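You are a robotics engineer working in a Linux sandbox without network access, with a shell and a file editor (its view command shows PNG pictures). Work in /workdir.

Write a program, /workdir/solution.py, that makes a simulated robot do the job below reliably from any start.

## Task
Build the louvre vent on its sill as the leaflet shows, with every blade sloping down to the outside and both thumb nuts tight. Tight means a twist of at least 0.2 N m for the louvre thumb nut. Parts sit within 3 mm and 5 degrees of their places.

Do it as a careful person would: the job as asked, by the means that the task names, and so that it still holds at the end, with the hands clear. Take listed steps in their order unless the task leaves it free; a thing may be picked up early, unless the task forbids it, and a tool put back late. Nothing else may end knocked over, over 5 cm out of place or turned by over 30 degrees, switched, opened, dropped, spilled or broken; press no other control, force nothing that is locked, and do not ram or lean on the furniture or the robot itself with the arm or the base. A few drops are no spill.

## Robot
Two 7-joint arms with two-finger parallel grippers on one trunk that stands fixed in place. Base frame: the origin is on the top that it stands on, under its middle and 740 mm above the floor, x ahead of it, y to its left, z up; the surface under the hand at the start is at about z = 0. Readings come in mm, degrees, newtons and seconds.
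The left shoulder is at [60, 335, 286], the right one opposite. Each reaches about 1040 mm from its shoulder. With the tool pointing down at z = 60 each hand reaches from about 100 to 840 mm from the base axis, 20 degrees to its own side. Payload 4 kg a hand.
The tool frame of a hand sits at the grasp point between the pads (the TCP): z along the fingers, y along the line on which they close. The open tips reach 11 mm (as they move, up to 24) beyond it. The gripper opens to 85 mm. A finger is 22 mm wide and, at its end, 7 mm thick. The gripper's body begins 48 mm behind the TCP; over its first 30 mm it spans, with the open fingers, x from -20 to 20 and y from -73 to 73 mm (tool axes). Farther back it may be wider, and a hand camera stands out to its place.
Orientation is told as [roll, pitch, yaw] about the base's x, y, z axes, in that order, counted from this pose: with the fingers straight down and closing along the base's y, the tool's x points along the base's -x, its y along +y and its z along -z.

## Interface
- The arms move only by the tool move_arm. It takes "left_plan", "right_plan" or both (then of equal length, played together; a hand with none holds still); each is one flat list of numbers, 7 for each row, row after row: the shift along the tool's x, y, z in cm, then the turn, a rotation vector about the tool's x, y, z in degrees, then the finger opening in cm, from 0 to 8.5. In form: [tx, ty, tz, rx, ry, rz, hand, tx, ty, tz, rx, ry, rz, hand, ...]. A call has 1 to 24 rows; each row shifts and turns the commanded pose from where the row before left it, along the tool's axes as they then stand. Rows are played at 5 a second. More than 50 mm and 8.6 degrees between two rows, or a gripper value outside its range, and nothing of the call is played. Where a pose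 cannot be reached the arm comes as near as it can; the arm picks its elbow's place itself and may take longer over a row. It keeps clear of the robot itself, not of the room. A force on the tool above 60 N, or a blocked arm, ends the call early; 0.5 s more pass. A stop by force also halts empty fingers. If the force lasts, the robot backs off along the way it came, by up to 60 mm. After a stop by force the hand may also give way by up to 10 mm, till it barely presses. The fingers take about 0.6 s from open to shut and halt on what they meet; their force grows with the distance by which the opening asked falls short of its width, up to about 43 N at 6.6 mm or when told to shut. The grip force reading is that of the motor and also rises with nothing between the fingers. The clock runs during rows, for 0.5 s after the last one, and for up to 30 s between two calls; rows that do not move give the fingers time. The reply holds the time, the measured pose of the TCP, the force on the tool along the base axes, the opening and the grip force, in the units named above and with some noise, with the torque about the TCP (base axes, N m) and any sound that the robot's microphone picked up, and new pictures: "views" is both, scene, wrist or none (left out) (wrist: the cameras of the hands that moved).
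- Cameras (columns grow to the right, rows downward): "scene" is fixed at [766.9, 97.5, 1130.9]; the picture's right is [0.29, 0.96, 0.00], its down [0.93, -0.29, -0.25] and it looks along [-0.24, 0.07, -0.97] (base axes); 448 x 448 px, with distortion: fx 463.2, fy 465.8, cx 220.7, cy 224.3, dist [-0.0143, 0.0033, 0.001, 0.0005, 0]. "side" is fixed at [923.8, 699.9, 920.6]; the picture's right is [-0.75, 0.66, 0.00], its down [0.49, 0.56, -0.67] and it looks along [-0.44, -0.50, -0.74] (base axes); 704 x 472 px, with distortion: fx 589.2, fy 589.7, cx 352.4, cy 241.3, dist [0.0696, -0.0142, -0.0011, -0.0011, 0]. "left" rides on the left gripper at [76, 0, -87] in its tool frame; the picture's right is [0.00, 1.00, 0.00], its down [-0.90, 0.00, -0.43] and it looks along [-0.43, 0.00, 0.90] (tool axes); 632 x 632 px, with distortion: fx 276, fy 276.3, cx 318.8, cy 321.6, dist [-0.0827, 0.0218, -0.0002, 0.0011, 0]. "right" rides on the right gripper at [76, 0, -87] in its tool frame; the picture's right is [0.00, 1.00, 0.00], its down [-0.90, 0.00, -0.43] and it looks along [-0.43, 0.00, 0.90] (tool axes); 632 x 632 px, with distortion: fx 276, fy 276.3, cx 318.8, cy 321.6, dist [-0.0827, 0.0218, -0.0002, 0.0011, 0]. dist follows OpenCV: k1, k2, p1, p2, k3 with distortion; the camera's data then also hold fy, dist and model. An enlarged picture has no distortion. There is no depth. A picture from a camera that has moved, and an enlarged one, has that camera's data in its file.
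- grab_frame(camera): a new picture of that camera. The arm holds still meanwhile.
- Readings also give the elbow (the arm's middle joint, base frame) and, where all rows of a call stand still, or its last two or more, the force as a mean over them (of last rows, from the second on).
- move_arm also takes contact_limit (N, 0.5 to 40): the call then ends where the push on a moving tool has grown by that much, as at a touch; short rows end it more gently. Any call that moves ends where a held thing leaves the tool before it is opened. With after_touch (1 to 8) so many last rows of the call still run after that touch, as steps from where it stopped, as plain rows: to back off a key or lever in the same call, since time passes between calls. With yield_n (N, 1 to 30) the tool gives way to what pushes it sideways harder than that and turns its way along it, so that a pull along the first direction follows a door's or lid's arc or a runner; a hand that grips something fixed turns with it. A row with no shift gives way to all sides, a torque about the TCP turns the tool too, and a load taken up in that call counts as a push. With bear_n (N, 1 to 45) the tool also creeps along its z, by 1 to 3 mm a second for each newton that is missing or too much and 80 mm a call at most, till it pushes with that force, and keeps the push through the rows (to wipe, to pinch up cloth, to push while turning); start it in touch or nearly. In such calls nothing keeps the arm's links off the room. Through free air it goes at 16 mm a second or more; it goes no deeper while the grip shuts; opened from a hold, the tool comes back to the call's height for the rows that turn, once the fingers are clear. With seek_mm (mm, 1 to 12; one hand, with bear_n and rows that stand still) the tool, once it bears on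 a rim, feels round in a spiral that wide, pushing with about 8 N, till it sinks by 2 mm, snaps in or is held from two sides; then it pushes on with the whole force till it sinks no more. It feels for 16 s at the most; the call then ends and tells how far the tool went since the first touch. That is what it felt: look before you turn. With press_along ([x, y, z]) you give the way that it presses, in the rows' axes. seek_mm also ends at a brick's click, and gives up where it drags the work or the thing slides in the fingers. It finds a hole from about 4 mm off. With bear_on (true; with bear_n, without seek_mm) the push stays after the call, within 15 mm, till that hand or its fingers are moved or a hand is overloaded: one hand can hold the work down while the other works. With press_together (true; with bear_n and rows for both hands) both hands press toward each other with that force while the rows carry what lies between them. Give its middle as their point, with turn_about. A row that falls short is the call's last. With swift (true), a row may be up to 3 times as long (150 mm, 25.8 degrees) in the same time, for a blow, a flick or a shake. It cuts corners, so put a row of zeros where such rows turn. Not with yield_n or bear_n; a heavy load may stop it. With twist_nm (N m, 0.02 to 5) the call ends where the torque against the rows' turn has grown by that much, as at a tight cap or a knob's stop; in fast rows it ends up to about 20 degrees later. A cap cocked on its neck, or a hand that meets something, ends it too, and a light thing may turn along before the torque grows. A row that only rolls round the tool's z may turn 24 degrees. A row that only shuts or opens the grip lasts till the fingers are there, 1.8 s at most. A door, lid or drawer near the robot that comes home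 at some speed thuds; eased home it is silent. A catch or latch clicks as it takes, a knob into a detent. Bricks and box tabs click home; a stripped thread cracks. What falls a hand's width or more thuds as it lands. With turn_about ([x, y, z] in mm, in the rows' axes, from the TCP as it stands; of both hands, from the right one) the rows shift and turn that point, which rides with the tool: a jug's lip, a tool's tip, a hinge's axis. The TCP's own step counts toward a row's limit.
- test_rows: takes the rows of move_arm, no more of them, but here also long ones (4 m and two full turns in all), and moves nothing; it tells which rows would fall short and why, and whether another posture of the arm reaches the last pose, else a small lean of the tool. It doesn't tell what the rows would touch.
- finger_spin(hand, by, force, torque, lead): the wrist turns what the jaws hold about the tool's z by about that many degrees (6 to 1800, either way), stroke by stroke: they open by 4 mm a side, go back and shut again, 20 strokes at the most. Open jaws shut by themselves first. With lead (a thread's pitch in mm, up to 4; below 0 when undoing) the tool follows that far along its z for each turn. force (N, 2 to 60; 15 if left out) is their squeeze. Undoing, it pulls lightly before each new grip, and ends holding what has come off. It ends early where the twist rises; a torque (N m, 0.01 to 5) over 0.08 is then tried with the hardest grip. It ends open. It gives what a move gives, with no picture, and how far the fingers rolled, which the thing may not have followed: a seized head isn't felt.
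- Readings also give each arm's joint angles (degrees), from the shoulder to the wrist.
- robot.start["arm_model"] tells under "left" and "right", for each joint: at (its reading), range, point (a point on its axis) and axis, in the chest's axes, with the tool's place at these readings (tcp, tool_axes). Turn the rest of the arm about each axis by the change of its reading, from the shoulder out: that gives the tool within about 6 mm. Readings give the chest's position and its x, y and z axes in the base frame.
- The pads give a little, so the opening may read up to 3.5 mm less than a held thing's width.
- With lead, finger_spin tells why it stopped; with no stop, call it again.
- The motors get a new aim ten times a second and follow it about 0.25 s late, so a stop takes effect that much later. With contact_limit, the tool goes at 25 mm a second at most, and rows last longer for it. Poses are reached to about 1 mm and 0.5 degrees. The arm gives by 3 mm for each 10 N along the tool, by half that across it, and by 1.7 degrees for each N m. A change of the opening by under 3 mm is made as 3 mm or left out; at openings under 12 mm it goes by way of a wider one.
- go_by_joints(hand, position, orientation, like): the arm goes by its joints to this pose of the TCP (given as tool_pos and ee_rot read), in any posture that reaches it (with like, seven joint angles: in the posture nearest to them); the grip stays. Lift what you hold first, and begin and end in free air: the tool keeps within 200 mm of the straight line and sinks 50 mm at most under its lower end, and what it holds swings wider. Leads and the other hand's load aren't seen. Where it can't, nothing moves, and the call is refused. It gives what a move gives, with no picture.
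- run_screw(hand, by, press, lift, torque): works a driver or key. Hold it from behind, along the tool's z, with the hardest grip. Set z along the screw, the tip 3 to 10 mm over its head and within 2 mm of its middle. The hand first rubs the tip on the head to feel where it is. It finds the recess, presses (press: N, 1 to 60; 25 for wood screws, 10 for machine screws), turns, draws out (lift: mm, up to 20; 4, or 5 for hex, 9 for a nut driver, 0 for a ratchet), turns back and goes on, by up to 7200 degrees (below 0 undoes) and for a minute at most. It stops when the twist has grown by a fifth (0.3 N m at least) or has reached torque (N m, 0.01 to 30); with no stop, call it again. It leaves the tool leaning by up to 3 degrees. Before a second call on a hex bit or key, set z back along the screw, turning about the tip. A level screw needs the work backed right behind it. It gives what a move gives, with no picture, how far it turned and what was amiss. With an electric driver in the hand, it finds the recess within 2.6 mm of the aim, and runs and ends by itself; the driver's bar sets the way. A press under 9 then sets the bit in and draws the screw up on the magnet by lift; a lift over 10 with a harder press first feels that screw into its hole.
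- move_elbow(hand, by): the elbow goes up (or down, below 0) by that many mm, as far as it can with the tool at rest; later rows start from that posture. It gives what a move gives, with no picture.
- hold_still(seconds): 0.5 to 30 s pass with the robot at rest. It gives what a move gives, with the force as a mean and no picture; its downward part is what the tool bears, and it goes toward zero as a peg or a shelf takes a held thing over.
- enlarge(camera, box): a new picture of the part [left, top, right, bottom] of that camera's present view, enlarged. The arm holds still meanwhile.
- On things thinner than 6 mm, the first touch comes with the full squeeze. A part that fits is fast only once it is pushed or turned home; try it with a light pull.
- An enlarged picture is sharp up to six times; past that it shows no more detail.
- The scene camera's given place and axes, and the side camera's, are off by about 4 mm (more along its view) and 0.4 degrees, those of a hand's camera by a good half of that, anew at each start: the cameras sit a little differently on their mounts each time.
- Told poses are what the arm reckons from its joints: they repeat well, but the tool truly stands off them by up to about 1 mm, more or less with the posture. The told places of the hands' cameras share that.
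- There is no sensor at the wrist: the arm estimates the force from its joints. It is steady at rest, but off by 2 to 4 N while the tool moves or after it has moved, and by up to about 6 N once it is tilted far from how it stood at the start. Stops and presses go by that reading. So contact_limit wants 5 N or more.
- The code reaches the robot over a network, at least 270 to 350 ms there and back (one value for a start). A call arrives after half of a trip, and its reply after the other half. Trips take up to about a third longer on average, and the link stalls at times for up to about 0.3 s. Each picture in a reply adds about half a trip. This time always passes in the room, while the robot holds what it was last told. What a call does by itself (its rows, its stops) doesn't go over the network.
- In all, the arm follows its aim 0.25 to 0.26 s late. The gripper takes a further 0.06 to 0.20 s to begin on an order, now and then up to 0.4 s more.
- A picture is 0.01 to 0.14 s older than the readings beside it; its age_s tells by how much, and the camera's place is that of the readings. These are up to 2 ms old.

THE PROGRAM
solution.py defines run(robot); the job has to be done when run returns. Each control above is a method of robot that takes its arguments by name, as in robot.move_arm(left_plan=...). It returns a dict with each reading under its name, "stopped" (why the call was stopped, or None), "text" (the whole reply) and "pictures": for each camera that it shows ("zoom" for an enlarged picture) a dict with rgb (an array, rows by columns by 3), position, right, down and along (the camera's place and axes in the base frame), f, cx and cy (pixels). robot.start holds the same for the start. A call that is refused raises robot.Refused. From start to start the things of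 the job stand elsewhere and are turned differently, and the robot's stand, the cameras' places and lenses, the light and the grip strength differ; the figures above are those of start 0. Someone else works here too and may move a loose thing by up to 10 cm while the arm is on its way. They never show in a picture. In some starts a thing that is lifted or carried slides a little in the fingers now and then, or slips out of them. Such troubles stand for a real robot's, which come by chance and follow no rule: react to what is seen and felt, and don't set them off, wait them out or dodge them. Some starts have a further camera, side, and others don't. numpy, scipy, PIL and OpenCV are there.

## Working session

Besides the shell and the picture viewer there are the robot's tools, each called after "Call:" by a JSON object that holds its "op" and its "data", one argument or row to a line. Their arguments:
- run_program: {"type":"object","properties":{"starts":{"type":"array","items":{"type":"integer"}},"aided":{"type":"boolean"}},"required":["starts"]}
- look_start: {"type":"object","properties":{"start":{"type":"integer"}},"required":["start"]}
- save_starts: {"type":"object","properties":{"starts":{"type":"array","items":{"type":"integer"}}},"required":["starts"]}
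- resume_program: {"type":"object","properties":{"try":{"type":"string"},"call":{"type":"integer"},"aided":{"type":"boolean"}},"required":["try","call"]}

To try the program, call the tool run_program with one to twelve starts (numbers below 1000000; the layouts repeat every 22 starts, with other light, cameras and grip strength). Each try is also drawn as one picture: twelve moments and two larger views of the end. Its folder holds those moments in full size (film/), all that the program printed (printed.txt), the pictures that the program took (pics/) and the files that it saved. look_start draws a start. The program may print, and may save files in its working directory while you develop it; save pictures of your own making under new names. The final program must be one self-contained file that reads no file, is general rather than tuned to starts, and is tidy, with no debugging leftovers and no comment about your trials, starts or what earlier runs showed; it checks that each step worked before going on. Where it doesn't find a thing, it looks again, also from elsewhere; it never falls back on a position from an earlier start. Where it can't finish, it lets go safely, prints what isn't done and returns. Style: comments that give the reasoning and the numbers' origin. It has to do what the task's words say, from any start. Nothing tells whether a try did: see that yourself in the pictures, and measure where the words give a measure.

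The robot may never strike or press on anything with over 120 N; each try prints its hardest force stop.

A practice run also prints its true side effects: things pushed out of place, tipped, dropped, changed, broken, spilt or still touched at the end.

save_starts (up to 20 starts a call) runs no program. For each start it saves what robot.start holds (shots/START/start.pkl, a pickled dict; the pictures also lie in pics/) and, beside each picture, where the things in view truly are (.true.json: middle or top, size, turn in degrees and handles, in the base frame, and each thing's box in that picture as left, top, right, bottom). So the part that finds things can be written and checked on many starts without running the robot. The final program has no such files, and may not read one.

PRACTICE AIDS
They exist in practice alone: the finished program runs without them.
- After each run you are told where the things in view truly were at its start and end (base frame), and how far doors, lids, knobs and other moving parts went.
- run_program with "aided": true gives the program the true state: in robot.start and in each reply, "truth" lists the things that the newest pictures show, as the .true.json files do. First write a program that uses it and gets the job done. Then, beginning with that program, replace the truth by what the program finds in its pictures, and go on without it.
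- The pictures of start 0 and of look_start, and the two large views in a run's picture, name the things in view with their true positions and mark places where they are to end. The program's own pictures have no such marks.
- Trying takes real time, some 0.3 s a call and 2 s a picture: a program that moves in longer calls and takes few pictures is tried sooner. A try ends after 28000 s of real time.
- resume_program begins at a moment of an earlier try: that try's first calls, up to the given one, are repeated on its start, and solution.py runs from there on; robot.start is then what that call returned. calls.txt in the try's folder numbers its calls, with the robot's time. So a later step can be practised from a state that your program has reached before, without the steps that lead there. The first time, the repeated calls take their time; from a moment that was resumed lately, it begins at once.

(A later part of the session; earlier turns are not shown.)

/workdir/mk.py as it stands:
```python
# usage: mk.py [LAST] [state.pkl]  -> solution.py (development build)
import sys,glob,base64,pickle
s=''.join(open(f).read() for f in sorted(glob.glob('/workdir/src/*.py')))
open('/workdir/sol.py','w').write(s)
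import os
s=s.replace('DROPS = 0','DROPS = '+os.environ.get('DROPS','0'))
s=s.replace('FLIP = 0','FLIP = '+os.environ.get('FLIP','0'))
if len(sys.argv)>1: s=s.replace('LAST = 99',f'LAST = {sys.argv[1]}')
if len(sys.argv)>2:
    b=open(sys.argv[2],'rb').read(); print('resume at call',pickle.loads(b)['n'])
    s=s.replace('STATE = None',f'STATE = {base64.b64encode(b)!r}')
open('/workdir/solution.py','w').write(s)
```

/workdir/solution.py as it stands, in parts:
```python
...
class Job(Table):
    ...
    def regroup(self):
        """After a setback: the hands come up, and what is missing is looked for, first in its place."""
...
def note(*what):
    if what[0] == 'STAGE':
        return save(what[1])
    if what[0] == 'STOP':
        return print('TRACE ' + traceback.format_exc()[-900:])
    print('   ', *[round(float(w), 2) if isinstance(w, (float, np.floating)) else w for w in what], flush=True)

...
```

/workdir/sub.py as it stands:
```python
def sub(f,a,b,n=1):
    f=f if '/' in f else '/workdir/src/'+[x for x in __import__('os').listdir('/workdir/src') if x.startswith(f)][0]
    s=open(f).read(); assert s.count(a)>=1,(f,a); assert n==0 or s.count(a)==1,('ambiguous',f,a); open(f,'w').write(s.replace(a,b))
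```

Call:
{"op": "run_program", "data": {
  "starts": [1128,1129,1200,1202,1204,1206,1208,1210]
}}

```text
start 1128: the program ran to its end; ended at 1036 s after 278 calls; force stops 0; side effects: none; picture: runs/036_start1128/film.png
truly, at the start (base frame, mm): blade holder middle [298.0, -160.0, 20.0], turned 27.0 degrees; blade holder middle [458.0, 84.0, 20.0], turned 55.0 degrees; louvre blade middle [394.0, -48.0, 31.0], turned 50.0 degrees; blade holder middle [103.0, -240.0, 20.0], turned 57.0 degrees; blade holder middle [531.0, 152.0, 20.0], turned 61.0 degrees; louvre blade middle [367.0, -26.0, 31.0], turned 50.0 degrees; blade holder middle [153.0, -119.0, 20.0], turned 46.0 degrees; blade holder middle [429.0, 146.0, 20.0], turned 37.0 degrees; louvre blade middle [340.0, -4.0, 31.0], turned 50.0 degrees; blade holder middle [186.0, -172.0, 20.0], turned 7.0 degrees; blade holder middle [463.0, 205.0, 20.0], turned 40.0 degrees; louvre blade middle [313.0, 19.0, 31.0], turned 50.0 degrees; louvre head middle [469.0, 392.0, 6.0], turned 107.0 degrees; jamb channel middle [71.0, -87.0, 80.0], turned 22.0 degrees; jamb channel middle [347.0, 341.0, 80.0], turned -136.0 degrees; louvre thumb nut middle [21.0, -174.0, 8.0], turned 8.0 degrees
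truly, at the end (base frame, mm): blade holder middle [298.0, -160.0, 20.0], turned 27.0 degrees; blade holder middle [458.0, 84.0, 20.0], turned 55.0 degrees; louvre blade middle [394.0, -48.0, 31.0], turned 50.0 degrees; blade holder middle [103.0, -240.0, 20.0], turned 57.0 degrees; blade holder middle [531.0, 152.0, 20.0], turned 61.0 degrees; louvre blade middle [367.0, -26.0, 31.0], turned 50.0 degrees; blade holder middle [153.0, -119.0, 20.0], turned 46.0 degrees; blade holder middle [429.0, 146.0, 20.0], turned 37.0 degrees; louvre blade middle [340.0, -4.0, 31.0], turned 50.0 degrees; blade holder middle [186.0, -172.0, 20.0], turned 7.0 degrees; blade holder middle [463.0, 205.0, 20.0], turned 40.0 degrees; louvre blade middle [313.0, 19.0, 31.0], turned 50.0 degrees; louvre head middle [469.0, 392.0, 6.0], turned 107.0 degrees; jamb channel middle [71.0, -87.0, 80.0], turned 22.0 degrees; jamb channel middle [347.0, 341.0, 80.0], turned -136.0 degrees; louvre thumb nut middle [-11.0, 118.0, 13.0], turned 142.0 degrees
                                                                                                                                                                                                                                                                                                                                                                                                                                                                                                                                                                                                                                                                                                                                                                                                                                                                                                                                                                                                                                                                                                                                                                                                                                                                                                                                                                                                        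                                                                                                                                                                                                                                                                                                                                                                                                                                                                                                                                                                                                                                                                                                                                                                                                                                                                                                                                                                                          
[67] setback: the fingers closed to 18.1 mm on the nut
[214] setback: it slipped out of the right hand
[253] setback: it slipped out of the right hand
[278] DEV no flip wall 833 cpu 106 MB 258

start 1129: the program ran to its end; ended at 732 s after 170 calls; force stops 0; side effects: none; picture: runs/036_start1129/film.png
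truly, at the start (base frame, mm): blade holder middle [247.0, -159.0, 20.0], turned 47.0 degrees; blade holder middle [479.0, 93.0, 20.0], turned 46.0 degrees; louvre blade middle [384.0, -38.0, 31.0], turned 63.0 degrees; blade holder middle [214.0, -247.0, 20.0], turned 27.0 degrees; blade holder middle [569.0, 142.0, 20.0], turned 29.0 degrees; louvre blade middle [352.0, -22.0, 31.0], turned 63.0 degrees; blade holder middle [168.0, -109.0, 20.0], turned 71.0 degrees; blade holder middle [417.0, 126.0, 20.0], turned 52.0 degrees; louvre blade middle [321.0, -7.0, 31.0], turned 63.0 degrees; blade holder middle [64.0, -196.0, 20.0], turned 45.0 degrees; blade holder middle [462.0, 177.0, 20.0], turned 38.0 degrees; louvre blade middle [290.0, 9.0, 31.0], turned 63.0 degrees; louvre head middle [499.0, 322.0, 6.0], turned 147.0 degrees; jamb channel middle [54.0, -95.0, 80.0], turned 37.0 degrees; jamb channel middle [391.0, 253.0, 80.0], turned -115.0 degrees; louvre thumb nut middle [144.0, -275.0, 8.0], turned 17.0 degrees
truly, at the end (base frame, mm): blade holder middle [247.0, -159.0, 20.0], turned 47.0 degrees; blade holder middle [479.0, 93.0, 20.0], turned 46.0 degrees; louvre blade middle [384.0, -38.0, 31.0], turned 63.0 degrees; blade holder middle [214.0, -247.0, 20.0], turned 27.0 degrees; blade holder middle [569.0, 142.0, 20.0], turned 29.0 degrees; louvre blade middle [352.0, -22.0, 31.0], turned 63.0 degrees; blade holder middle [168.0, -109.0, 20.0], turned 71.0 degrees; blade holder middle [417.0, 126.0, 20.0], turned 52.0 degrees; louvre blade middle [321.0, -7.0, 31.0], turned 63.0 degrees; blade holder middle [64.0, -196.0, 20.0], turned 45.0 degrees; blade holder middle [462.0, 177.0, 20.0], turned 38.0 degrees; louvre blade middle [290.0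, 9.0, 31.0], turned 63.0 degrees; louvre head middle [499.0, 322.0, 6.0], turned 147.0 degrees; jamb channel middle [54.0, -95.0, 80.0], turned 37.0 degrees; jamb channel middle [391.0, 253.0, 80.0], turned -115.0 degrees; louvre thumb nut middle [158.0, 180.0, 8.0], turned -87.0 degrees
                                                                                                                                                                                                                                                                                                                                                                                                                                                                                                                                                                                                                                                                                                                                                                                                                                                                                                                                                                                                                                                                                                                                                                                                                                                                                                                                                                                                                                                                                                                                                                                                                                                                                                                                                                                                                                                                                                                                                                                                                                                                                                                                                                                     
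[50] setback: it slipped out of the left hand
[57] REFUSED
[73] DEV nut is on its head at [202. 149.   8.]
[90] DEV nut lies [202. 149.   8.] z-axis [ 0. -0. -1.]; relay 0.13
[109] DEV nut lies [160. 180.   8.] z-axis [-0.  0. -1.]; relay 0.05
[130] DEV nut lies [520. 220.  14.] z-axis [0.71 0.71 0.  ]; relay 0.32
[169] DEV nut stands at [159. 179.   8.] z-axis [0. 0. 1.] wall 632 cpu 98 MB 255

start 1200: the program ran to its end; ended at 1135 s after 274 calls; force stops 0; side effects: none; picture: runs/036_start1200/film.png
truly, at the start (base frame, mm): blade holder middle [532.0, -23.0, 20.0], turned 126.0 degrees; blade holder middle [576.0, 374.0, 20.0], turned 103.0 degrees; louvre blade middle [566.0, 195.0, 31.0], turned 93.0 degrees; blade holder middle [566.0, -90.0, 20.0], turned 96.0 degrees; blade holder middle [527.0, 452.0, 20.0], turned 94.0 degrees; louvre blade middle [531.0, 193.0, 31.0], turned 93.0 degrees; blade holder middle [343.0, -14.0, 20.0], turned 112.0 degrees; blade holder middle [467.0, 346.0, 20.0], turned 94.0 degrees; louvre blade middle [496.0, 191.0, 31.0], turned 93.0 degrees; blade holder middle [438.0, -18.0, 20.0], turned 124.0 degrees; blade holder middle [418.0, 472.0, 20.0], turned 81.0 degrees; louvre blade middle [461.0, 190.0, 31.0], turned 93.0 degrees; louvre head middle [363.0, 578.0, 6.0], turned 174.0 degrees; jamb channel middle [367.0, -95.0, 80.0], turned 76.0 degrees; jamb channel middle [314.0, 431.0, 80.0], turned -95.0 degrees; louvre thumb nut middle [544.0, -176.0, 8.0], turned 82.0 degrees
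truly, at the end (base frame, mm): blade holder middle [532.0, -23.0, 20.0], turned 126.0 degrees; blade holder middle [576.0, 374.0, 20.0], turned 103.0 degrees; louvre blade middle [566.0, 195.0, 31.0], turned 93.0 degrees; blade holder middle [566.0, -90.0, 20.0], turned 96.0 degrees; blade holder middle [527.0, 452.0, 20.0], turned 94.0 degrees; louvre blade middle [531.0, 193.0, 31.0], turned 93.0 degrees; blade holder middle [343.0, -14.0, 20.0], turned 112.0 degrees; blade holder middle [467.0, 346.0, 20.0], turned 94.0 degrees; louvre blade middle [496.0, 191.0, 31.0], turned 93.0 degrees; blade holder middle [438.0, -18.0, 20.0], turned 124.0 degrees; blade holder middle [418.0, 472.0, 20.0], turned 81.0 degrees; louvre blade middle [461.0, 190.0, 31.0], turned 93.0 degrees; louvre head middle [363.0, 578.0, 6.0], turned 174.0 degrees; jamb channel middle [367.0, -95.0, 80.0], turned 76.0 degrees; jamb channel middle [314.0, 431.0, 80.0], turned -95.0 degrees; louvre thumb nut middle [544.0, -176.0, 8.0], turned 82.0 degrees
                                                                                                                                                                                                                                                                                                                                                                                                                                                                                                                                                                                                                                                                                                                                                                                                                                                                                                                                                                                                                                                                                                                                                                                                                                                                                                                                                                                                     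                                                                                                                                                                                                                                                                                                                                                                                                    
[72] nut: the left hand was stopped: stopped in row 4 (left hand): the force on the tool changed by as much as was asked; the commanded
[77] nut: the left hand was stopped: stopped in row 4 (left hand): the force on the tool changed by as much as was asked; the commanded
[86] setback: the nut did not get to its place
[110] setback: the nut is not where it was
[132] setback: the nut is not where it was
[184] DEV nut is on its head at [ 460. -140.    8.]
[204] DEV nut lies [ 461. -140.    8.] z-axis [ 0.  0. -1.]; relay 0.05
[221] DEV nut lies [ 460. -140.   14.] z-axis [0. 1. 0.]; relay 0.26
[237] DEV nut lies [ 460. -140.   14.] z-axis [ 0.71 -0.71  0.  ]; relay 0.58
[274] DEV nut stands at [ 460. -139.    8.] z-axis [0. 0. 1.] wall 901 cpu 115 MB 259

start 1202: the program ran to its end; ended at 1211 s after 311 calls; force stops 0; side effects: none; picture: runs/036_start1202/film.png
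truly, at the start (base frame, mm): blade holder middle [589.0, -79.0, 20.0], turned 128.0 degrees; blade holder middle [367.0, 143.0, 20.0], turned 152.0 degrees; louvre blade middle [459.0, 24.0, 31.0], turned 127.0 degrees; blade holder middle [651.0, -170.0, 20.0], turned 158.0 degrees; blade holder middle [330.0, 193.0, 20.0], turned 95.0 degrees; louvre blade middle [431.0, 3.0, 31.0], turned 127.0 degrees; blade holder middle [487.0, -219.0, 20.0], turned 167.0 degrees; blade holder middle [165.0, 111.0, 20.0], turned 113.0 degrees; louvre blade middle [403.0, -18.0, 31.0], turned 127.0 degrees; blade holder middle [537.0, -117.0, 20.0], turned 111.0 degrees; blade holder middle [267.0, 122.0, 20.0], turned 123.0 degrees; louvre blade middle [375.0, -39.0, 31.0], turned 127.0 degrees; louvre head middle [79.0, 177.0, 6.0], turned -133.0 degrees; jamb channel middle [493.0, -306.0, 80.0], turned 174.0 degrees; jamb channel middle [140.0, 41.0, 80.0], turned -30.0 degrees; louvre thumb nut middle [715.0, -257.0, 8.0], turned 138.0 degrees
truly, at the end (base frame, mm): blade holder middle [589.0, -79.0, 20.0], turned 128.0 degrees; blade holder middle [367.0, 143.0, 20.0], turned 152.0 degrees; louvre blade middle [459.0, 24.0, 31.0], turned 127.0 degrees; blade holder middle [651.0, -170.0, 20.0], turned 158.0 degrees; blade holder middle [330.0, 193.0, 20.0], turned 95.0 degrees; louvre blade middle [431.0, 3.0, 31.0], turned 127.0 degrees; blade holder middle [487.0, -219.0, 20.0], turned 167.0 degrees; blade holder middle [165.0, 111.0, 20.0], turned 113.0 degrees; louvre blade middle [403.0, -18.0, 31.0], turned 127.0 degrees; blade holder middle [537.0, -117.0, 20.0], turned 111.0 degrees; blade holder middle [267.0, 122.0, 20.0], turned 123.0 degrees;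 louvre blade middle [375.0, -39.0, 31.0], turned 127.0 degrees; louvre head middle [79.0, 177.0, 6.0], turned -133.0 degrees; jamb channel middle [493.0, -306.0, 80.0], turned 174.0 degrees; jamb channel middle [139.0, 41.0, 80.0], turned -30.0 degrees; louvre thumb nut middle [715.0, -257.0, 8.0], turned 138.0 degrees
                                                                                                                                                                                                                                                                                                                                                                                                                                                                                                                                                                                                                                                                                                                                                                                                                                                                                                                                                                                                                                                                                                                                                                                                                                                                                                                                                                                                                                                                                                                                                                                                                                                                                                                                                                                                                                                                                                                                                                                                                                                                                                                                                              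                                                                              
[53] nut: the right hand was stopped: stopped in row 4 (right hand): the force on the tool changed by as much as was asked; the command
[58] nut: the right hand was stopped: stopped in row 4 (right hand): the force on the tool changed by as much as was asked; the command
[68] setback: the nut did not get to its place wall 1022 cpu 88 MB 255

start 1204: the program ran to its end; ended at 1226 s after 288 calls; force stops 0; side effects: none; picture: runs/036_start1204/film.png
truly, at the start (base frame, mm): blade holder middle [649.0, -111.0, 20.0], turned 131.0 degrees; blade holder middle [356.0, 107.0, 20.0], turned 154.0 degrees; louvre blade middle [481.0, 15.0, 31.0], turned 122.0 degrees; blade holder middle [656.0, -191.0, 20.0], turned 165.0 degrees; blade holder middle [274.0, 177.0, 20.0], turned 138.0 degrees; louvre blade middle [452.0, -3.0, 31.0], turned 122.0 degrees; blade holder middle [538.0, -135.0, 20.0], turned 104.0 degrees; blade holder middle [302.0, 56.0, 20.0], turned 138.0 degrees; louvre blade middle [422.0, -22.0, 31.0], turned 122.0 degrees; blade holder middle [619.0, -299.0, 20.0], turned 158.0 degrees; blade holder middle [207.0, 104.0, 20.0], turned 103.0 degrees; louvre blade middle [393.0, -41.0, 31.0], turned 122.0 degrees; louvre head middle [100.0, 175.0, 6.0], turned -149.0 degrees; jamb channel middle [539.0, -315.0, 80.0], turned 125.0 degrees; jamb channel middle [133.0, 2.0, 80.0], turned -36.0 degrees; louvre thumb nut middle [702.0, -243.0, 8.0], turned 113.0 degrees
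truly, at the end (base frame, mm): blade holder middle [649.0, -111.0, 20.0], turned 131.0 degrees; blade holder middle [356.0, 107.0, 20.0], turned 154.0 degrees; louvre blade middle [481.0, 15.0, 31.0], turned 122.0 degrees; blade holder middle [656.0, -191.0, 20.0], turned 165.0 degrees; blade holder middle [274.0, 177.0, 20.0], turned 138.0 degrees; louvre blade middle [452.0, -3.0, 31.0], turned 122.0 degrees; blade holder middle [538.0, -135.0, 20.0], turned 104.0 degrees; blade holder middle [302.0, 56.0, 20.0], turned 138.0 degrees; louvre blade middle [422.0, -22.0, 31.0], turned 122.0 degrees; blade holder middle [619.0, -299.0, 20.0], turned 158.0 degrees; blade holder middle [207.0, 104.0, 20.0], turned 103.0 degrees; louvre blade middle [393.0, -41.0, 31.0], turned 122.0 degrees; louvre head middle [100.0, 175.0, 6.0], turned -149.0 degrees; jamb channel middle [539.0, -315.0, 80.0], turned 125.0 degrees; jamb channel middle [133.0, 2.0, 80.0], turned -36.0 degrees; louvre thumb nut middle [702.0, -243.0, 8.0], turned 113.0 degrees
                                                                                                                                                                                                                                                                                                                                                                                                                                                                                                                                                                                                                                                                                                                                                                                                                                                                                                                                                                                                                                                                                                                                                                                                                                                                                                                                                                                          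                                                                                                                                                                                                                                                                                                                                                                                                                                                                                                                                                                                                                                                                                                                                                                                                                                                                                                                                                                                                                                                                                 
[208] setback: it slipped out of the right hand
[235] setback: it slipped out of the right hand wall 1028 cpu 83 MB 254

start 1206: the program ran to its end; ended at 896 s after 204 calls; force stops 0; side effects: none; picture: runs/036_start1206/film.png
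truly, at the start (base frame, mm): blade holder middle [626.0, -135.0, 20.0], turned 145.0 degrees; blade holder middle [336.0, 147.0, 20.0], turned 157.0 degrees; louvre blade middle [505.0, -19.0, 31.0], turned 127.0 degrees; blade holder middle [672.0, -229.0, 20.0], turned 143.0 degrees; blade holder middle [282.0, 213.0, 20.0], turned 131.0 degrees; louvre blade middle [477.0, -40.0, 31.0], turned 127.0 degrees; blade holder middle [552.0, -178.0, 20.0], turned 151.0 degrees; blade holder middle [313.0, 80.0, 20.0], turned 110.0 degrees; louvre blade middle [450.0, -61.0, 31.0], turned 127.0 degrees; blade holder middle [596.0, -226.0, 20.0], turned 135.0 degrees; blade holder middle [186.0, -9.0, 20.0], turned 137.0 degrees; louvre blade middle [422.0, -82.0, 31.0], turned 127.0 degrees; louvre head middle [139.0, 235.0, 6.0], turned -121.0 degrees; jamb channel middle [508.0, -252.0, 80.0], turned 105.0 degrees; jamb channel middle [100.0, -48.0, 80.0], turned -25.0 degrees; louvre thumb nut middle [559.0, -285.0, 8.0], turned 165.0 degrees
truly, at the end (base frame, mm): blade holder middle [626.0, -135.0, 20.0], turned 145.0 degrees; blade holder middle [336.0, 147.0, 20.0], turned 157.0 degrees; louvre blade middle [505.0, -19.0, 31.0], turned 127.0 degrees; blade holder middle [672.0, -229.0, 20.0], turned 143.0 degrees; blade holder middle [282.0, 213.0, 20.0], turned 131.0 degrees; louvre blade middle [477.0, -40.0, 31.0], turned 127.0 degrees; blade holder middle [552.0, -178.0, 20.0], turned 151.0 degrees; blade holder middle [313.0, 80.0, 20.0], turned 110.0 degrees; louvre blade middle [450.0, -61.0, 31.0], turned 127.0 degrees; blade holder middle [596.0, -226.0, 20.0], turned 135.0 degrees; blade holder middle [186.0, -9.0, 20.0], turned 137.0 degrees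; louvre blade middle [422.0, -82.0, 31.0], turned 127.0 degrees; louvre head middle [139.0, 235.0, 6.0], turned -121.0 degrees; jamb channel middle [508.0, -252.0, 80.0], turned 105.0 degrees; jamb channel middle [100.0, -48.0, 80.0], turned -25.0 degrees; louvre thumb nut middle [376.0, -82.0, 8.0], turned 112.0 degrees
                                                                                                                                                                                                                                                                                                                                                                                                                                                                                                                                                                                                                                                                                                                                                                                                                                                                                                                                                                                                                                                                                                                                                                                                                                                                                                                                                                                                                                                                                                                                                                                                                                                                                                                                                                                                                                                                                                                                                                                                                     
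[47] setback: it slipped out of the right hand
[69] DEV nut is on its head at [ 559. -338.    8.]
[89] DEV nut lies [ 559. -338.    8.] z-axis [ 0.  0. -1.]; relay 0.09
[109] DEV nut lies [200. 120.  14.] z-axis [1. 0. 0.]; relay 0.36
[120] setback: it slipped out of the right hand
[140] DEV nut lies [ 635. -450.    8.] z-axis [ 0.  0. -1.]; relay 0.32
[155] DEV nut lies [ 520. -380.    8.] z-axis [ 0. -0. -1.]; relay 0.07
[166] setback: it slipped out of the right hand
[204] DEV nut stands at [375. -84.   8.] z-axis [0. 0. 1.] wall 713 cpu 127 MB 263

start 1208: the program ran to its end; ended at 795 s after 202 calls; force stops 0; side effects: none; picture: runs/036_start1208/film.png
truly, at the start (base frame, mm): blade holder middle [612.0, -137.0, 20.0], turned 141.0 degrees; blade holder middle [362.0, 179.0, 20.0], turned 136.0 degrees; louvre blade middle [460.0, 65.0, 31.0], turned 145.0 degrees; blade holder middle [601.0, -308.0, 20.0], turned 117.0 degrees; blade holder middle [266.0, 229.0, 20.0], turned 145.0 degrees; louvre blade middle [440.0, 36.0, 31.0], turned 145.0 degrees; blade holder middle [570.0, -101.0, 20.0], turned 110.0 degrees; blade holder middle [293.0, 93.0, 20.0], turned 130.0 degrees; louvre blade middle [420.0, 7.0, 31.0], turned 145.0 degrees; blade holder middle [507.0, -252.0, 20.0], turned 139.0 degrees; blade holder middle [252.0, 139.0, 20.0], turned 127.0 degrees; louvre blade middle [400.0, -21.0, 31.0], turned 145.0 degrees; louvre head middle [135.0, 226.0, 6.0], turned -146.0 degrees; jamb channel middle [505.0, -335.0, 80.0], turned 148.0 degrees; jamb channel middle [145.0, -54.0, 80.0], turned -43.0 degrees; louvre thumb nut middle [684.0, -402.0, 8.0], turned 146.0 degrees
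truly, at the end (base frame, mm): blade holder middle [612.0, -137.0, 20.0], turned 141.0 degrees; blade holder middle [362.0, 179.0, 20.0], turned 136.0 degrees; louvre blade middle [460.0, 65.0, 31.0], turned 145.0 degrees; blade holder middle [601.0, -308.0, 20.0], turned 117.0 degrees; blade holder middle [266.0, 229.0, 20.0], turned 145.0 degrees; louvre blade middle [440.0, 36.0, 31.0], turned 145.0 degrees; blade holder middle [570.0, -101.0, 20.0], turned 110.0 degrees; blade holder middle [293.0, 93.0, 20.0], turned 130.0 degrees; louvre blade middle [420.0, 7.0, 31.0], turned 145.0 degrees; blade holder middle [507.0, -252.0, 20.0], turned 139.0 degrees; blade holder middle [252.0, 139.0, 20.0], turned 127.0 degrees; louvre blade middle [400.0, -21.0, 31.0], turned 145.0 degrees; louvre head middle [135.0, 226.0, 6.0], turned -146.0 degrees; jamb channel middle [505.0, -335.0, 80.0], turned 148.0 degrees; jamb channel middle [145.0, -54.0, 80.0], turned -43.0 degrees; louvre thumb nut middle [680.0, -398.0, 8.0], turned 135.0 degrees
                                                                                                                                                                                                                                                                                                                                                                                                                                                                                                                                                                                                                                                                                                                                                                                                                                                                                                                                                                                                                                                                                                                                                                                                                                                                                                                                                                                          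                                                                                                                                                                                                                                                                                                                                                                                                                                                                                                                                                                                                                                                                                                                                                                                                                                       
[50] setback: a nut is not where it was
[103] REFUSED
[112] DEV nut is on its head at [ 400. -340.    8.]
[142] DEV nut lies [ 401. -339.   10.] z-axis [-0.  0. -1.]; relay 0.1
[152] REFUSED
[162] DEV nut lies [ 300. -280.   14.] z-axis [ 0.71 -0.71  0.  ]; relay 0.58
[200] DEV nut stands at [ 680. -399.    8.] z-axis [0. 0. 1.] wall 642 cpu 82 MB 261

start 1210: the program ran to its end; ended at 1204 s after 305 calls; force stops 0; side effects: none; picture: runs/036_start1210/film.png
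truly, at the start (base frame, mm): blade holder middle [568.0, -8.0, 20.0], turned 81.0 degrees; blade holder middle [545.0, 348.0, 20.0], turned 82.0 degrees; louvre blade middle [577.0, 144.0, 31.0], turned 96.0 degrees; blade holder middle [546.0, -104.0, 20.0], turned 98.0 degrees; blade holder middle [572.0, 438.0, 20.0], turned 75.0 degrees; louvre blade middle [542.0, 140.0, 31.0], turned 96.0 degrees; blade holder middle [427.0, -37.0, 20.0], turned 76.0 degrees; blade holder middle [333.0, 381.0, 20.0], turned 125.0 degrees; louvre blade middle [508.0, 136.0, 31.0], turned 96.0 degrees; blade holder middle [490.0, -32.0, 20.0], turned 101.0 degrees; blade holder middle [425.0, 378.0, 20.0], turned 92.0 degrees; louvre blade middle [473.0, 132.0, 31.0], turned 96.0 degrees; louvre head middle [311.0, 529.0, 6.0], turned 163.0 degrees; jamb channel middle [358.0, -49.0, 80.0], turned 120.0 degrees; jamb channel middle [455.0, 296.0, 80.0], turned -81.0 degrees; louvre thumb nut middle [477.0, -140.0, 8.0], turned 72.0 degrees
truly, at the end (base frame, mm): blade holder middle [568.0, -8.0, 20.0], turned 81.0 degrees; blade holder middle [546.0, 348.0, 20.0], turned 81.0 degrees; louvre blade middle [577.0, 144.0, 31.0], turned 96.0 degrees; blade holder middle [546.0, -104.0, 20.0], turned 98.0 degrees; blade holder middle [572.0, 438.0, 20.0], turned 75.0 degrees; louvre blade middle [542.0, 140.0, 31.0], turned 96.0 degrees; blade holder middle [427.0, -37.0, 20.0], turned 76.0 degrees; blade holder middle [333.0, 381.0, 20.0], turned 125.0 degrees; louvre blade middle [508.0, 136.0, 31.0], turned 96.0 degrees; blade holder middle [490.0, -32.0, 20.0], turned 101.0 degrees; blade holder middle [425.0, 378.0, 20.0], turned 92.0 degrees; louvre blade middle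 [473.0, 132.0, 31.0], turned 96.0 degrees; louvre head middle [311.0, 529.0, 6.0], turned 163.0 degrees; jamb channel middle [358.0, -49.0, 80.0], turned 120.0 degrees; jamb channel middle [455.0, 296.0, 80.0], turned -81.0 degrees; louvre thumb nut middle [477.0, -140.0, 8.0], turned 72.0 degrees
                                                                                                                                                                                                                                                                                                                                                                                                                                                                                                                                                                                                                                                                                                                                                                                                                                                                                                                                                                                                                                                                                                                                                                                                                                                                                                                                                                                                                                                                                                                                                                                                                                                                                                                                                                                                                                                                                                                                                                                                                                                                                                                                                                                    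                                                        
[75] nut: the left hand was stopped: stopped in row 7 (left hand): the force on the tool changed by as much as was asked; the commanded
[80] nut: the left hand was stopped: stopped in row 7 (left hand): the force on the tool changed by as much as was asked; the commanded
[89] setback: the nut did not get to its place wall 1008 cpu 79 MB 257
```

```bash
cd /workdir && cp solution.py dev_036.py && cp final_0250.py solution.py && grep -h "way up" runs/036_*/printed.txt | sed 's/np.float64//g' | tr '\n' ' ' | cut -c1-1500; echo; for a in "1200 63 80" "1202 45 60" "1210 66 82"; do set -- $a; echo "== $1"; awk -v a=$2 -v b=$3 '/^#[0-9]/{n=substr($1,2)+0} n>=a&&n<=b' runs/036_start$1/printed.txt | grep -v "^\[" | cut -c1-230; done
```

```text
    way up [(1, (0.96)), (-1, (0.5))]     way up [(1, (0.97)), (-1, (0.45))]     way up [(-1, (0.83)), (1, (0.69))]     way up [(1, (0.69)), (-1, (0.82))]     way up [(1, (0.95)), (-1, (0.45))]     way up [(-1, (0.82)), (1, (0.68))]     way up [(1, (0.92)), (-1, (0.49))]     way up [(1, (0.94)), (-1, (0.51))]     way up [(-1, (0.81)), (1, (0.67))]     way up [(-1, (0.8)), (1, (0.69))]     way up [(-1, (0.83)), (1, (0.69))]     way up [(1, (0.92)), (-1, (0.49))]     way up [(1, (0.9)), (-1, (0.48))]     way up [(1, (0.97)), (-1, (0.51))]     way up [(-1, (0.27)), (1, (0.28))]     way up [(-1, (0.86)), (1, (0.72))]     way up [(1, (0.94)), (-1, (0.49))] 

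== 1200
#63 grab_frame left
    locate nut 0.39 0.81 [ 0.    7.06  0.46  1.68  0.   -0.  ]
#64 260s move_arm left {'contact_limit': 14} [485.3, -68.7, 88.9] [0.0, -15.1, 88.5] F [-0.3, 1.3, 3.4] M [-0.37, -0.08, 0.04] gap 42.3 0.2 
#65 grab_frame left
    locate nut 0.6 0.94 [ 0.   -0.24 -0.91 -2.2   0.   -0.  ]
#66 264s move_arm left {'contact_limit': 14} [486.5, -67.6, 33.6] [0.1, -14.8, 90.6] F [-1.3, 1.2, 2.2] M [-0.28, -0.36, -0.02] gap 42.3 0.0 
#67 266s move_arm left {} [485.8, -67.7, 33.8] [0.1, -14.8, 90.6] F [-1.1, 1.5, 2.3] M [-0.26, -0.24, 0.01] gap 26.9 39.1 
#68 276s move_arm left {'contact_limit': 14} [486.1, -67.0, 267.0] [0.0, -14.7, 90.5] F [0.4, 1.2, -1.0] M [-0.27, -0.11, -0.01] gap 26.9 39.3 
#69 280s go_by_joints left {'dq': 2} [328.4, 420.0, 266.2] [0.3, -15.2, -179.9] F [-0.1, 0.8, 1.2] M [-0.28, -0.2, 0.2] gap 26.9 39.4 
#70 grab_frame left
#71 enlarge left
    held nut 5 1.0 [-0.16  0.09 -1.14  0.02  0.15  0.12]
#72 286s move_arm left {'contact_limit': 14} [328.6, 421.0, 178.7] [-0.4, -14.6, -179.8] F [-0.2, 0.9, 1.8] M [-0.32, -0.25, 0.05] gap 26.9 38.9 stopped in row 4 (left hand): the force on the tool changed by as much as was asked; 
nut: the left hand was stopped: stopped in row 4 (left hand): the force on the tool changed by as much as was asked; the commanded pose now lies on the row's line, as far along as the tool got
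#73 290s move_arm left {'contact_limit': 14} [328.6, 419.8, 266.4] [0.4, -15.7, -180.0] F [-0.8, 2.2, -2.4] M [-0.38, -0.12, 0.01] gap 26.9 38.6 
#74 291s go_by_joints left {'dq': 2} [328.7, 419.9, 266.0] [0.3, -15.2, -180.0] F [-2.0, 1.8, -1.6] M [-0.37, -0.33, 0.01] gap 26.9 38.7 
#75 grab_frame left
#76 enlarge left
    held nut 5 1.0 [-0.33  0.14 -0.93  0.    0.19  0.1 ]
#77 297s move_arm left {'contact_limit': 14} [328.7, 421.0, 178.7] [-0.5, -14.7, -179.7] F [-0.4, 1.3, 2.0] M [-0.34, -0.09, -0.01] gap 26.9 38.6 stopped in row 4 (left hand): the force on the tool changed by as much as was asked;
nut: the left hand was stopped: stopped in row 4 (left hand): the force on the tool changed by as much as was asked; the commanded pose now lies on the row's line, as far along as the tool got
#78 301s move_arm left {'contact_limit': 14} [328.1, 420.5, 266.2] [0.7, -15.3, 180.0] F [-0.9, 1.4, -0.7] M [-0.28, -0.32, -0.14] gap 26.9 38.8 
#79 305s go_by_joints left {'dq': 2} [480.2, -68.5, 265.5] [0.1, -15.2, 89.9] F [-0.5, 1.4, 1.2] M [-0.42, 0.02, -0.18] gap 26.9 38.8 
#80 grab_frame left
== 1202
#45 grab_frame right
    locate nut 0.63 0.82 [-0.18 -0.15 -0.    0.    0.   -0.  ]
#46 196s move_arm right {'contact_limit': 14} [588.9, -279.0, 26.0] [0.0, 44.9, -59.6] F [2.4, 0.9, 0.4] M [-0.12, 0.03, 0.11] gap 41.9 0.0 
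#47 197s move_arm right {} [588.8, -279.1, 26.1] [0.0, 44.9, -59.6] F [2.3, 0.8, 0.5] M [-0.13, 0.04, 0.1] gap 26.4 25.8 
#48 208s move_arm right {'contact_limit': 14} [589.8, -279.3, 259.7] [0.0, 44.9, -59.5] F [-0.5, 1.1, -0.5] M [-0.23, -0.24, -0.22] gap 26.4 25.2 
#49 213s go_by_joints right {'dq': 1} [397.1, -10.5, 299.4] [-44.3, -3.3, -111.6] F [0.7, -1.2, -1.7] M [0.16, -0.02, -0.22] gap 26.4 25.5 
#50 217s go_by_joints right {'dq': 2} [157.6, 79.7, 260.8] [-0.2, -44.8, -179.8] F [2.1, -0.7, -0.1] M [0.06, 0.1, -0.16] gap 26.4 25.4 
#51 grab_frame right
#52 enlarge right
    held nut 5 0.97 [ 0.94  0.09 -1.4  -0.02 -1.14  0.02]
#53 223s move_arm right {'contact_limit': 14} [158.2, 80.9, 178.0] [0.1, -44.4, -180.0] F [1.2, 1.2, 2.6] M [-0.06, -0.02, -0.02] gap 26.4 25.2 stopped in row 4 (right hand): the force on the tool changed by as much as was asked; 
nut: the right hand was stopped: stopped in row 4 (right hand): the force on the tool changed by as much as was asked; the commanded pose now lies on the row's line, as far along as the tool got
#54 227s move_arm right {'contact_limit': 14} [156.7, 78.5, 260.7] [0.0, -44.8, -179.9] F [1.5, -0.9, -0.1] M [0.11, 0.01, -0.37] gap 26.4 25.5 
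#55 229s go_by_joints right {'dq': 2} [157.5, 79.9, 261.1] [0.0, -44.8, -180.0] F [1.0, -0.9, -0.6] M [0.12, -0.02, -0.26] gap 26.4 25.6 
#56 grab_frame right
#57 enlarge right
    held nut 5 0.96 [-0.4   0.08 -0.83 -0.01  2.07  0.  ]
#58 234s move_arm right {'contact_limit': 14} [158.0, 80.5, 178.4] [0.1, -45.8, 180.0] F [2.1, 0.5, 1.1] M [-0.06, 0.05, -0.04] gap 26.4 25.0 stopped in row 4 (right hand): the force on the tool changed by as much as was asked; th
nut: the right hand was stopped: stopped in row 4 (right hand): the force on the tool changed by as much as was asked; the commanded pose now lies on the row's line, as far along as the tool got
#59 239s move_arm right {'contact_limit': 14} [157.3, 79.0, 260.7] [-0.1, -45.1, -179.9] F [2.2, -0.1, -0.8] M [0.06, 0.05, -0.25] gap 26.4 25.5 
#60 243s go_by_joints right {'dq': 0} [396.5, -10.2, 300.4] [-44.6, -3.2, -111.9] F [1.2, 0.3, -0.7] M [-0.02, 0.17, -0.06] gap 26.4 25.4 
== 1210
#66 grab_frame left
    locate nut 0.3 0.95 [-0.   -3.58 -0.49 -2.64  0.   -0.  ]
#67 271s move_arm left {'contact_limit': 14} [300.6, 452.2, 87.4] [0.2, 30.1, 92.3] F [-0.6, -1.9, 1.1] M [0.22, -0.04, 0.15] gap 42.6 0.1 
#68 grab_frame left
    locate nut 0.54 0.91 [-0.    0.78 -0.07  3.08  0.    0.  ]
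#69 275s move_arm left {'contact_limit': 14} [301.9, 452.9, 31.3] [0.0, 29.7, 89.6] F [-0.9, 1.8, 2.5] M [-0.1, -0.07, 0.07] gap 42.6 0.2 
#70 276s move_arm left {} [301.9, 453.0, 31.6] [0.0, 29.7, 89.6] F [-0.9, 1.8, 2.5] M [-0.13, -0.07, 0.07] gap 26.2 39.9 
#71 287s move_arm left {'contact_limit': 14} [302.2, 452.6, 264.7] [-0.1, 29.6, 89.6] F [-1.0, 1.1, -1.3] M [-0.32, -0.19, 0.11] gap 26.2 39.9 
#72 290s go_by_joints left {'dq': 2} [560.6, 353.2, 264.1] [0.1, 30.0, 90.4] F [-1.0, 0.9, 0.3] M [-0.16, -0.16, 0.21] gap 26.2 39.6 
#73 grab_frame left
#74 enlarge left
    held nut 5 1.0 [ 0.25  0.31  0.54 -0.04 -0.16 -0.02]
#75 301s move_arm left {'contact_limit': 14} [560.0, 353.5, 70.6] [-0.2, 30.0, 89.7] F [0.2, 0.7, 1.7] M [-0.11, 0.1, 0.03] gap 26.2 39.0 stopped in row 7 (left hand): the force on the tool changed by as much as was asked; the com
nut: the left hand was stopped: stopped in row 7 (left hand): the force on the tool changed by as much as was asked; the commanded pose now lies on the row's line, as far along as the tool got
#76 309s move_arm left {'contact_limit': 14} [559.9, 353.5, 264.7] [0.2, 30.1, 90.2] F [-1.0, 2.3, -1.4] M [-0.5, 0.04, 0.11] gap 26.2 38.5 
#77 310s go_by_joints left {'dq': 2} [559.9, 353.6, 264.5] [0.2, 30.2, 90.2] F [-1.0, 2.3, -1.5] M [-0.5, 0.04, 0.11] gap 26.2 39.6 
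#78 grab_frame left
#79 enlarge left
    held nut 5 1.0 [ 0.81  0.18  0.08 -0.09 -0.35  0.11]
#80 321s move_arm left {'contact_limit': 14} [560.9, 353.6, 70.7] [-0.7, 30.2, 89.7] F [0.3, 0.5, 1.5] M [-0.18, 0.06, -0.04] gap 26.2 38.9 stopped in row 7 (left hand): the force on the tool changed by as much as was asked; the c
nut: the left hand was stopped: stopped in row 7 (left hand): the force on the tool changed by as much as was asked; the commanded pose now lies on the row's line, as far along as the tool got
#81 329s move_arm left {'contact_limit': 14} [560.0, 354.5, 264.3] [0.2, 30.2, 90.2] F [-1.6, -1.1, -1.9] M [-0.17, -0.13, 0.03] gap 26.2 38.4 
#82 333s go_by_joints left {'dq': 1} [299.7, 453.6, 263.9] [-0.2, 30.1, 89.8] F [0.6, -0.1, -0.5] M [-0.04, 0.21, 0.01] gap 26.2 38.8 
```

```bash
cd /workdir && for s in 1200 1202 1210; do echo == $s; grep -E "^    (channel|grey holder|black holder|head|nut) \[" runs/036_start$s/printed.txt; done; echo; awk '/^#[0-9]/{n=substr($1,2)+0} n>=60&&n<=68' runs/036_start1128/printed.txt | grep -v "^\[" | cut -c1-200 | head -24; for s in 1128 1129 1204 1206; do echo == $s; grep -B7 "^setback: it slipped" runs/036_start$s/printed.txt | grep "^#.*\(move_arm\|go_by\)" | cut -c1-210 | sed 's/F \[.*\] gap/gap/'; done
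```

```text
== 1200
    channel [0.48, 0.32, 0.1]
    head [0.56, 0.13]
    grey holder [0.52, 0.52, 0.51, 0.48, 0.32]
    black holder [0.64, 0.63, 0.62, 0.62, 0.23]
    nut [0.64, 0.58, 0.29]
== 1202
    channel [0.69, 0.32, 0.29]
    head [0.58, 0.25]
    grey holder [0.6, 0.53, 0.52, 0.43, 0.25]
    black holder [0.69, 0.68, 0.68, 0.64, 0.22]
    nut [0.67, 0.59, 0.13]
== 1210
    channel [0.68, 0.66, 0.21]
    head [0.67, 0.14]
    grey holder [0.53, 0.53, 0.51, 0.44, 0.19]
    black holder [0.7, 0.68, 0.68, 0.64, 0.29]
    nut [0.73, 0.59, 0.32]

#60 261s go_by_joints right {'dq': 0} [463.8, 94.2, 444.0] [24.0, 14.6, -118.7] F [1.0, 0.7, -1.3] M [-0.28, 0.17, -0.03] gap 42.0 0.1 
#61 266s go_by_joints right {'dq': 1} [200.1, 259.7, 260.9] [0.1, -0.1, 165.0] F [1.3, 0.1, -0.4] M [0.07, 0.38, -0.01] gap 42.0 0.1 
#62 grab_frame right
    locate nut 0.54 0.98 [ 1.09  0.11 -0.   -0.   -0.   -0.  ]
#63 274s move_arm right {'contact_limit': 14} [200.2, 260.4, 83.2] [0.1, -0.1, 165.1] F [1.7, 0.8, 0.8] M [-0.01, 0.33, 0.12] gap 42.0 0.0 
#64 grab_frame right
    locate nut 0.69 0.89 [-0.77 -0.03  0.   -0.    0.   -0.  ]
#65 278s move_arm right {'contact_limit': 14} [200.1, 259.9, 28.1] [-0.1, 0.2, 165.0] F [0.5, 0.3, 0.0] M [-0.13, 0.34, 0.1] gap 42.0 0.1 
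#66 280s move_arm right {} [200.0, 259.8, 28.2] [-0.1, 0.2, 165.0] F [0.8, 0.2, -0.3] M [-0.12, 0.36, 0.08] gap 18.1 0.0 
#67 281s move_arm right {} [200.0, 259.8, 28.1] [-0.1, 0.2, 165.0] F [0.7, 0.1, -0.1] M [-0.11, 0.38, 0.09] gap 43.1 0.1 
setback: the fingers closed to 18.1 mm on the nut
=== fitted 0 at call 67
#68 284s move_arm right {'contact_limit': 14} [200.2, 260.3, 83.4] [-0.2, 0.2, 165.0] F [1.4, -0.2, -0.6] M [0.02, 0.45, -0.09] gap 43.1 0.1 
== 1128
#209 797s move_arm right {'contact_limit': 14} [107.9, 141.8, 89.1] [0.0, 15.1, 0.0] gap 42.4 0.0 
#211 800s move_arm right {'contact_limit': 14} [108.7, 141.8, 33.7] [0.0, 15.1, 0.0] gap 42.4 0.0 
#212 802s move_arm right {} [108.8, 141.6, 33.9] [0.0, 15.1, -0.4] gap 26.4 20.2 
#213 804s move_arm right {'contact_limit': 14} [108.7, 141.6, 62.4] [0.1, 15.0, 0.0] gap 18.4 0.1 stopped in row 1 (right hand): the held thing left the tool; the comman
#214 806s move_arm right {} [108.7, 141.6, 62.2] [0.0, 15.1, 0.0] gap 42.4 0.0 
#248 929s move_arm right {'contact_limit': 14} [108.5, 141.7, 34.2] [0.2, 15.0, -1.6] gap 42.4 0.0 
#249 930s move_arm right {} [108.5, 141.5, 33.9] [0.2, 15.0, -1.6] gap 26.8 16.7 
#250 940s move_arm right {'contact_limit': 14} [108.7, 141.6, 267.5] [0.3, 15.0, -1.6] gap 26.8 16.6 
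#251 943s go_by_joints right {'dq': 1} [220.1, 131.5, 409.4] [4.3, -4.5, -24.1] gap 26.8 17.1 
#252 946s go_by_joints right {'dq': 92} [225.5, 164.0, 380.6] [3.7, -0.5, -46.7] gap 18.4 0.0 heard: thud | stopped (right hand): the held thing left the tool; the comma
#253 947s move_arm right {} [225.5, 163.9, 381.0] [3.7, -0.4, -46.7] gap 42.4 0.2 
== 1129
#45 188s move_arm left {'contact_limit': 14} [153.8, -270.4, 262.4] [0.1, -29.8, -150.2] gap 26.4 29.3 
#46 192s go_by_joints left {'dq': 2} [167.4, 172.5, 262.2] [0.1, -30.0, 135.0] gap 26.4 29.1 
#49 199s move_arm left {'contact_limit': 14} [167.6, 172.6, 148.7] [0.2, -30.1, 135.0] gap 18.4 0.1 heard: thud | stopped in row 4 (left hand): the held thing left the
#50 200s move_arm left {} [167.5, 172.6, 148.5] [0.1, -30.0, 135.0] gap 42.4 0.0 
== 1204
#203 882s move_arm right {'contact_limit': 14} [575.8, -431.8, 87.0] [0.3, 30.0, -88.0] gap 42.2 0.1 
#205 886s move_arm right {'contact_limit': 14} [575.1, -433.2, 32.1] [0.2, 30.1, -90.1] gap 42.2 0.1 
#206 888s move_arm right {} [575.1, -433.1, 32.1] [0.2, 30.1, -90.0] gap 26.7 21.8 
#207 890s move_arm right {'contact_limit': 14} [574.9, -433.3, 79.6] [0.2, 30.1, -90.0] gap 18.8 0.1 stopped in row 2 (right hand): the held thing left the tool; the c
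#208 892s move_arm right {} [574.8, -433.4, 79.9] [0.2, 30.1, -90.0] gap 42.9 0.1 
#230 991s move_arm right {'contact_limit': 14} [555.4, -430.6, 89.2] [0.0, 15.0, -95.7] gap 42.9 0.1 
#232 994s move_arm right {'contact_limit': 14} [555.0, -430.9, 35.1] [-0.1, 15.0, -96.7] gap 42.9 0.1 
#233 996s move_arm right {} [555.1, -430.5, 34.6] [0.0, 15.0, -96.7] gap 26.1 21.3 
#234 998s move_arm right {'contact_limit': 14} [555.4, -430.5, 55.2] [0.0, 15.0, -96.7] gap 18.5 0.0 stopped in row 1 (right hand): the held thing left the tool; the c
#235 999s move_arm right {} [555.5, -430.5, 55.3] [0.0, 15.0, -96.7] gap 42.2 0.0 
== 1206
#42 187s move_arm right {'contact_limit': 14} [557.8, -301.7, 81.2] [-0.1, -45.0, 90.1] gap 43.1 0.1 
#44 191s move_arm right {'contact_limit': 14} [558.3, -300.8, 26.4] [-0.2, -45.0, 90.1] gap 43.1 0.0 
#45 192s move_arm right {} [558.3, -300.8, 26.3] [-0.2, -44.9, 90.2] gap 26.0 23.5 
#46 196s move_arm right {'contact_limit': 14} [558.0, -300.6, 102.4] [-0.1, -44.8, 90.1] gap 15.7 0.0 stopped in row 3 (right hand): the held thing left the tool; the c
#47 198s move_arm right {} [558.0, -300.7, 102.5] [-0.1, -44.9, 90.1] gap 42.3 0.0 
#115 482s move_arm right {'contact_limit': 14} [218.8, 118.3, 28.8] [0.1, 44.9, -1.0] gap 42.3 0.1 
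#116 484s move_arm right {} [218.8, 118.4, 29.1] [0.1, 44.8, -0.9] gap 26.0 23.4 
#117 494s move_arm right {'contact_limit': 14} [217.8, 118.8, 260.9] [0.1, 44.8, -0.9] gap 26.0 23.3 
#118 500s go_by_joints right {'dq': 0} [458.0, -84.2, 306.8] [-44.9, -0.8, -134.5] gap 26.0 23.1 
#119 505s go_by_joints right {'dq': 2} [521.3, -385.2, 259.8] [-1.8, -44.1, 94.7] gap 18.5 0.1 heard: thud | stopped (right hand): the held thing left the tool; the com
#120 506s move_arm right {} [521.2, -384.2, 259.8] [-1.9, -44.1, 95.0] gap 42.3 0.0 
#161 715s move_arm right {'contact_limit': 14} [523.4, -395.8, 23.3] [0.7, 60.2, -74.5] gap 42.8 0.1 
#162 717s move_arm right {} [523.4, -395.9, 23.5] [0.7, 60.2, -74.5] gap 26.3 23.8 
#163 727s move_arm right {'contact_limit': 14} [523.8, -397.6, 256.2] [0.7, 60.1, -74.5] gap 26.3 23.0 
#164 731s go_by_joints right {'dq': 2} [412.1, -68.3, 356.7] [-17.2, 16.8, -41.8] gap 26.3 23.3 
#165 732s go_by_joints right {'dq': 45} [389.8, -47.7, 340.0] [-15.8, 12.1, -37.5] gap 18.5 0.0 heard: thud | stopped (right hand): the held thing left the tool; the com
#166 734s move_arm right {} [391.8, -48.5, 339.6] [-15.9, 12.1, -37.8] gap 42.3 0.0 
```

```bash
cd /workdir && grep -A1 -B16 "np.float64(0.27)), (1" runs/036_start*/printed.txt | grep -v "go_by" | cut -c20-330; grep -v "^#" runs/036_start1208/printed.txt | grep -E "hunt|identify|way up|DEV|locate" | sed 's/np.float64//g' | cut -c1-260 | tail -28
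```

```text
printed.txt-#119 grab_frame right
printed.txt-#122 grab_frame right
printed.txt-#124 grab_frame right
printed.txt-    hunt nut [(0.65, [401.0, -339.0, 8.0]), (0.65, [476.0, -60.0, 14.0]), (0.4, [400.0, -338.0, 14.0]), (0.57, [401.0, -340.0, 8.0]), (0.16, [482.0, -59.0, 8.0])]
printed.txt-#126 enlarge right
printed.txt-#128 enlarge right
printed.txt-#131 enlarge right
printed.txt-#133 enlarge right
printed.txt:    way up [(-1, np.float64(0.27)), (1, np.float64(0.28))]
printed.txt-    identify nut [0.04, 0.06, 0.06, -0.02] 0.28 [462.   -55.33   8.  ] [-1.  0. -0.] [-0. -0.  1.]
    locate nut 0.52 0.94 [-0.8  -0.21 -0.   -0.   -0.    0.  ]
    hunt nut [(0.72, [659.0, -470.0, 8.0]), (0.38, [660.0, -467.0, 14.0]), (0.52, [659.0, -468.0, 8.0])]
    way up [(1, (0.97)), (-1, (0.51))]
    identify nut [0.44, 0.2, 0.21, 0.26] 0.97 [ 659.27 -468.95    8.  ] [1. 0. 0.] [0. 0. 1.]
    locate nut 0.52 1.0 [-0.72 -1.59 -0.    0.   -0.   -0.  ]
    locate nut 0.67 0.93 [-0.12  0.32 -0.   -0.   -0.    0.  ]
    locate nut 0.5 0.86 [ 0.   10.3  -1.59  2.31 -0.   -0.  ]
    locate nut 0.6 0.89 [ 0.    0.3  -0.05 -1.46 -0.   -0.  ]
DEV nut is on its head at [ 400. -340.    8.]
    hunt nut [(0.65, [401.0, -339.0, 8.0]), (0.65, [476.0, -60.0, 14.0]), (0.4, [400.0, -338.0, 14.0]), (0.57, [401.0, -340.0, 8.0]), (0.16, [482.0, -59.0, 8.0])]
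    way up [(-1, (0.27)), (1, (0.28))]
    identify nut [0.04, 0.06, 0.06, -0.02] 0.28 [462.   -55.33   8.  ] [-1.  0. -0.] [-0. -0.  1.]
    way up [(-1, (0.86)), (1, (0.72))]
    identify nut [0.39, 0.2, 0.38, 0.4, 0.39] 0.86 [ 401.21 -339.48    9.81] [0.25 0.97 0.  ] [-0.  0. -1.]
DEV nut lies [ 401. -339.   10.] z-axis [-0.  0. -1.]; relay 0.1
    locate nut 0.41 0.78 [-1.97 -0.32  0.01 -0.    0.   -0.  ]
    locate nut 0.51 0.85 [ 0.65  0.47 -0.   -0.   -0.    0.  ]
DEV nut lies [ 300. -280.   14.] z-axis [ 0.71 -0.71  0.  ]; relay 0.58
    locate nut 0.66 0.84 [ 0.   -1.47  2.36 -0.98  0.   -0.  ]
    locate nut 0.66 0.85 [-0.   -0.62  0.03 -0.49 -0.    0.  ]
    hunt nut [(0.72, [681.0, -399.0, 8.0]), (0.37, [681.0, -397.0, 14.0]), (0.52, [683.0, -399.0, 8.0])]
    way up [(1, (0.94)), (-1, (0.49))]
    identify nut [0.51, 0.19, 0.24] 0.94 [ 680.4 -399.     8. ] [1. 0. 0.] [0. 0. 1.]
DEV nut stands at [ 680. -399.    8.] z-axis [0. 0. 1.]
[112] DEV nut is on its head at [ 400. -340.    8.]
[142] DEV nut lies [ 401. -339.   10.] z-axis [-0.  0. -1.]; relay 0.1
[162] DEV nut lies [ 300. -280.   14.] z-axis [ 0.71 -0.71  0.  ]; relay 0.58
[200] DEV nut stands at [ 680. -399.    8.] z-axis [0. 0. 1.] wall 642 cpu 82 MB 261
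```

```bash
cd /workdir && cat > e2.py <<'E'
from sub import sub
sub('z_', "    dice = np.random.default_rng(int(abs(self.robot.start['left_tool_pos'][0]) * 10))\n", "    dice = np.random.default_rng(int(abs(self.robot.start['left_tool_pos'][0]) * 10))\n    if self.missing: self.regroup()\n")
sub('z_', "plan.merit > 0.15: best", "plan.merit > 0.03: best")
sub('z_', "    for k in range(16):\n        note('STAGE', self)\n        try:\n            q =", "    for k in range(9):\n        note('STAGE', self)\n        try:\n            q =")
sub('c_', "the right pose has over four fifths of its edges found, the wrong one under three quarters.", "the right pose has 0.8 or more of its edges found, the wrong one 0.72 at the most.")
E
python3 e2.py && FLIP=2 python3 mk.py && grep -n "^FLIP\|^LAST" solution.py
```

```text
2456:LAST = 99
2489:FLIP = 2
```

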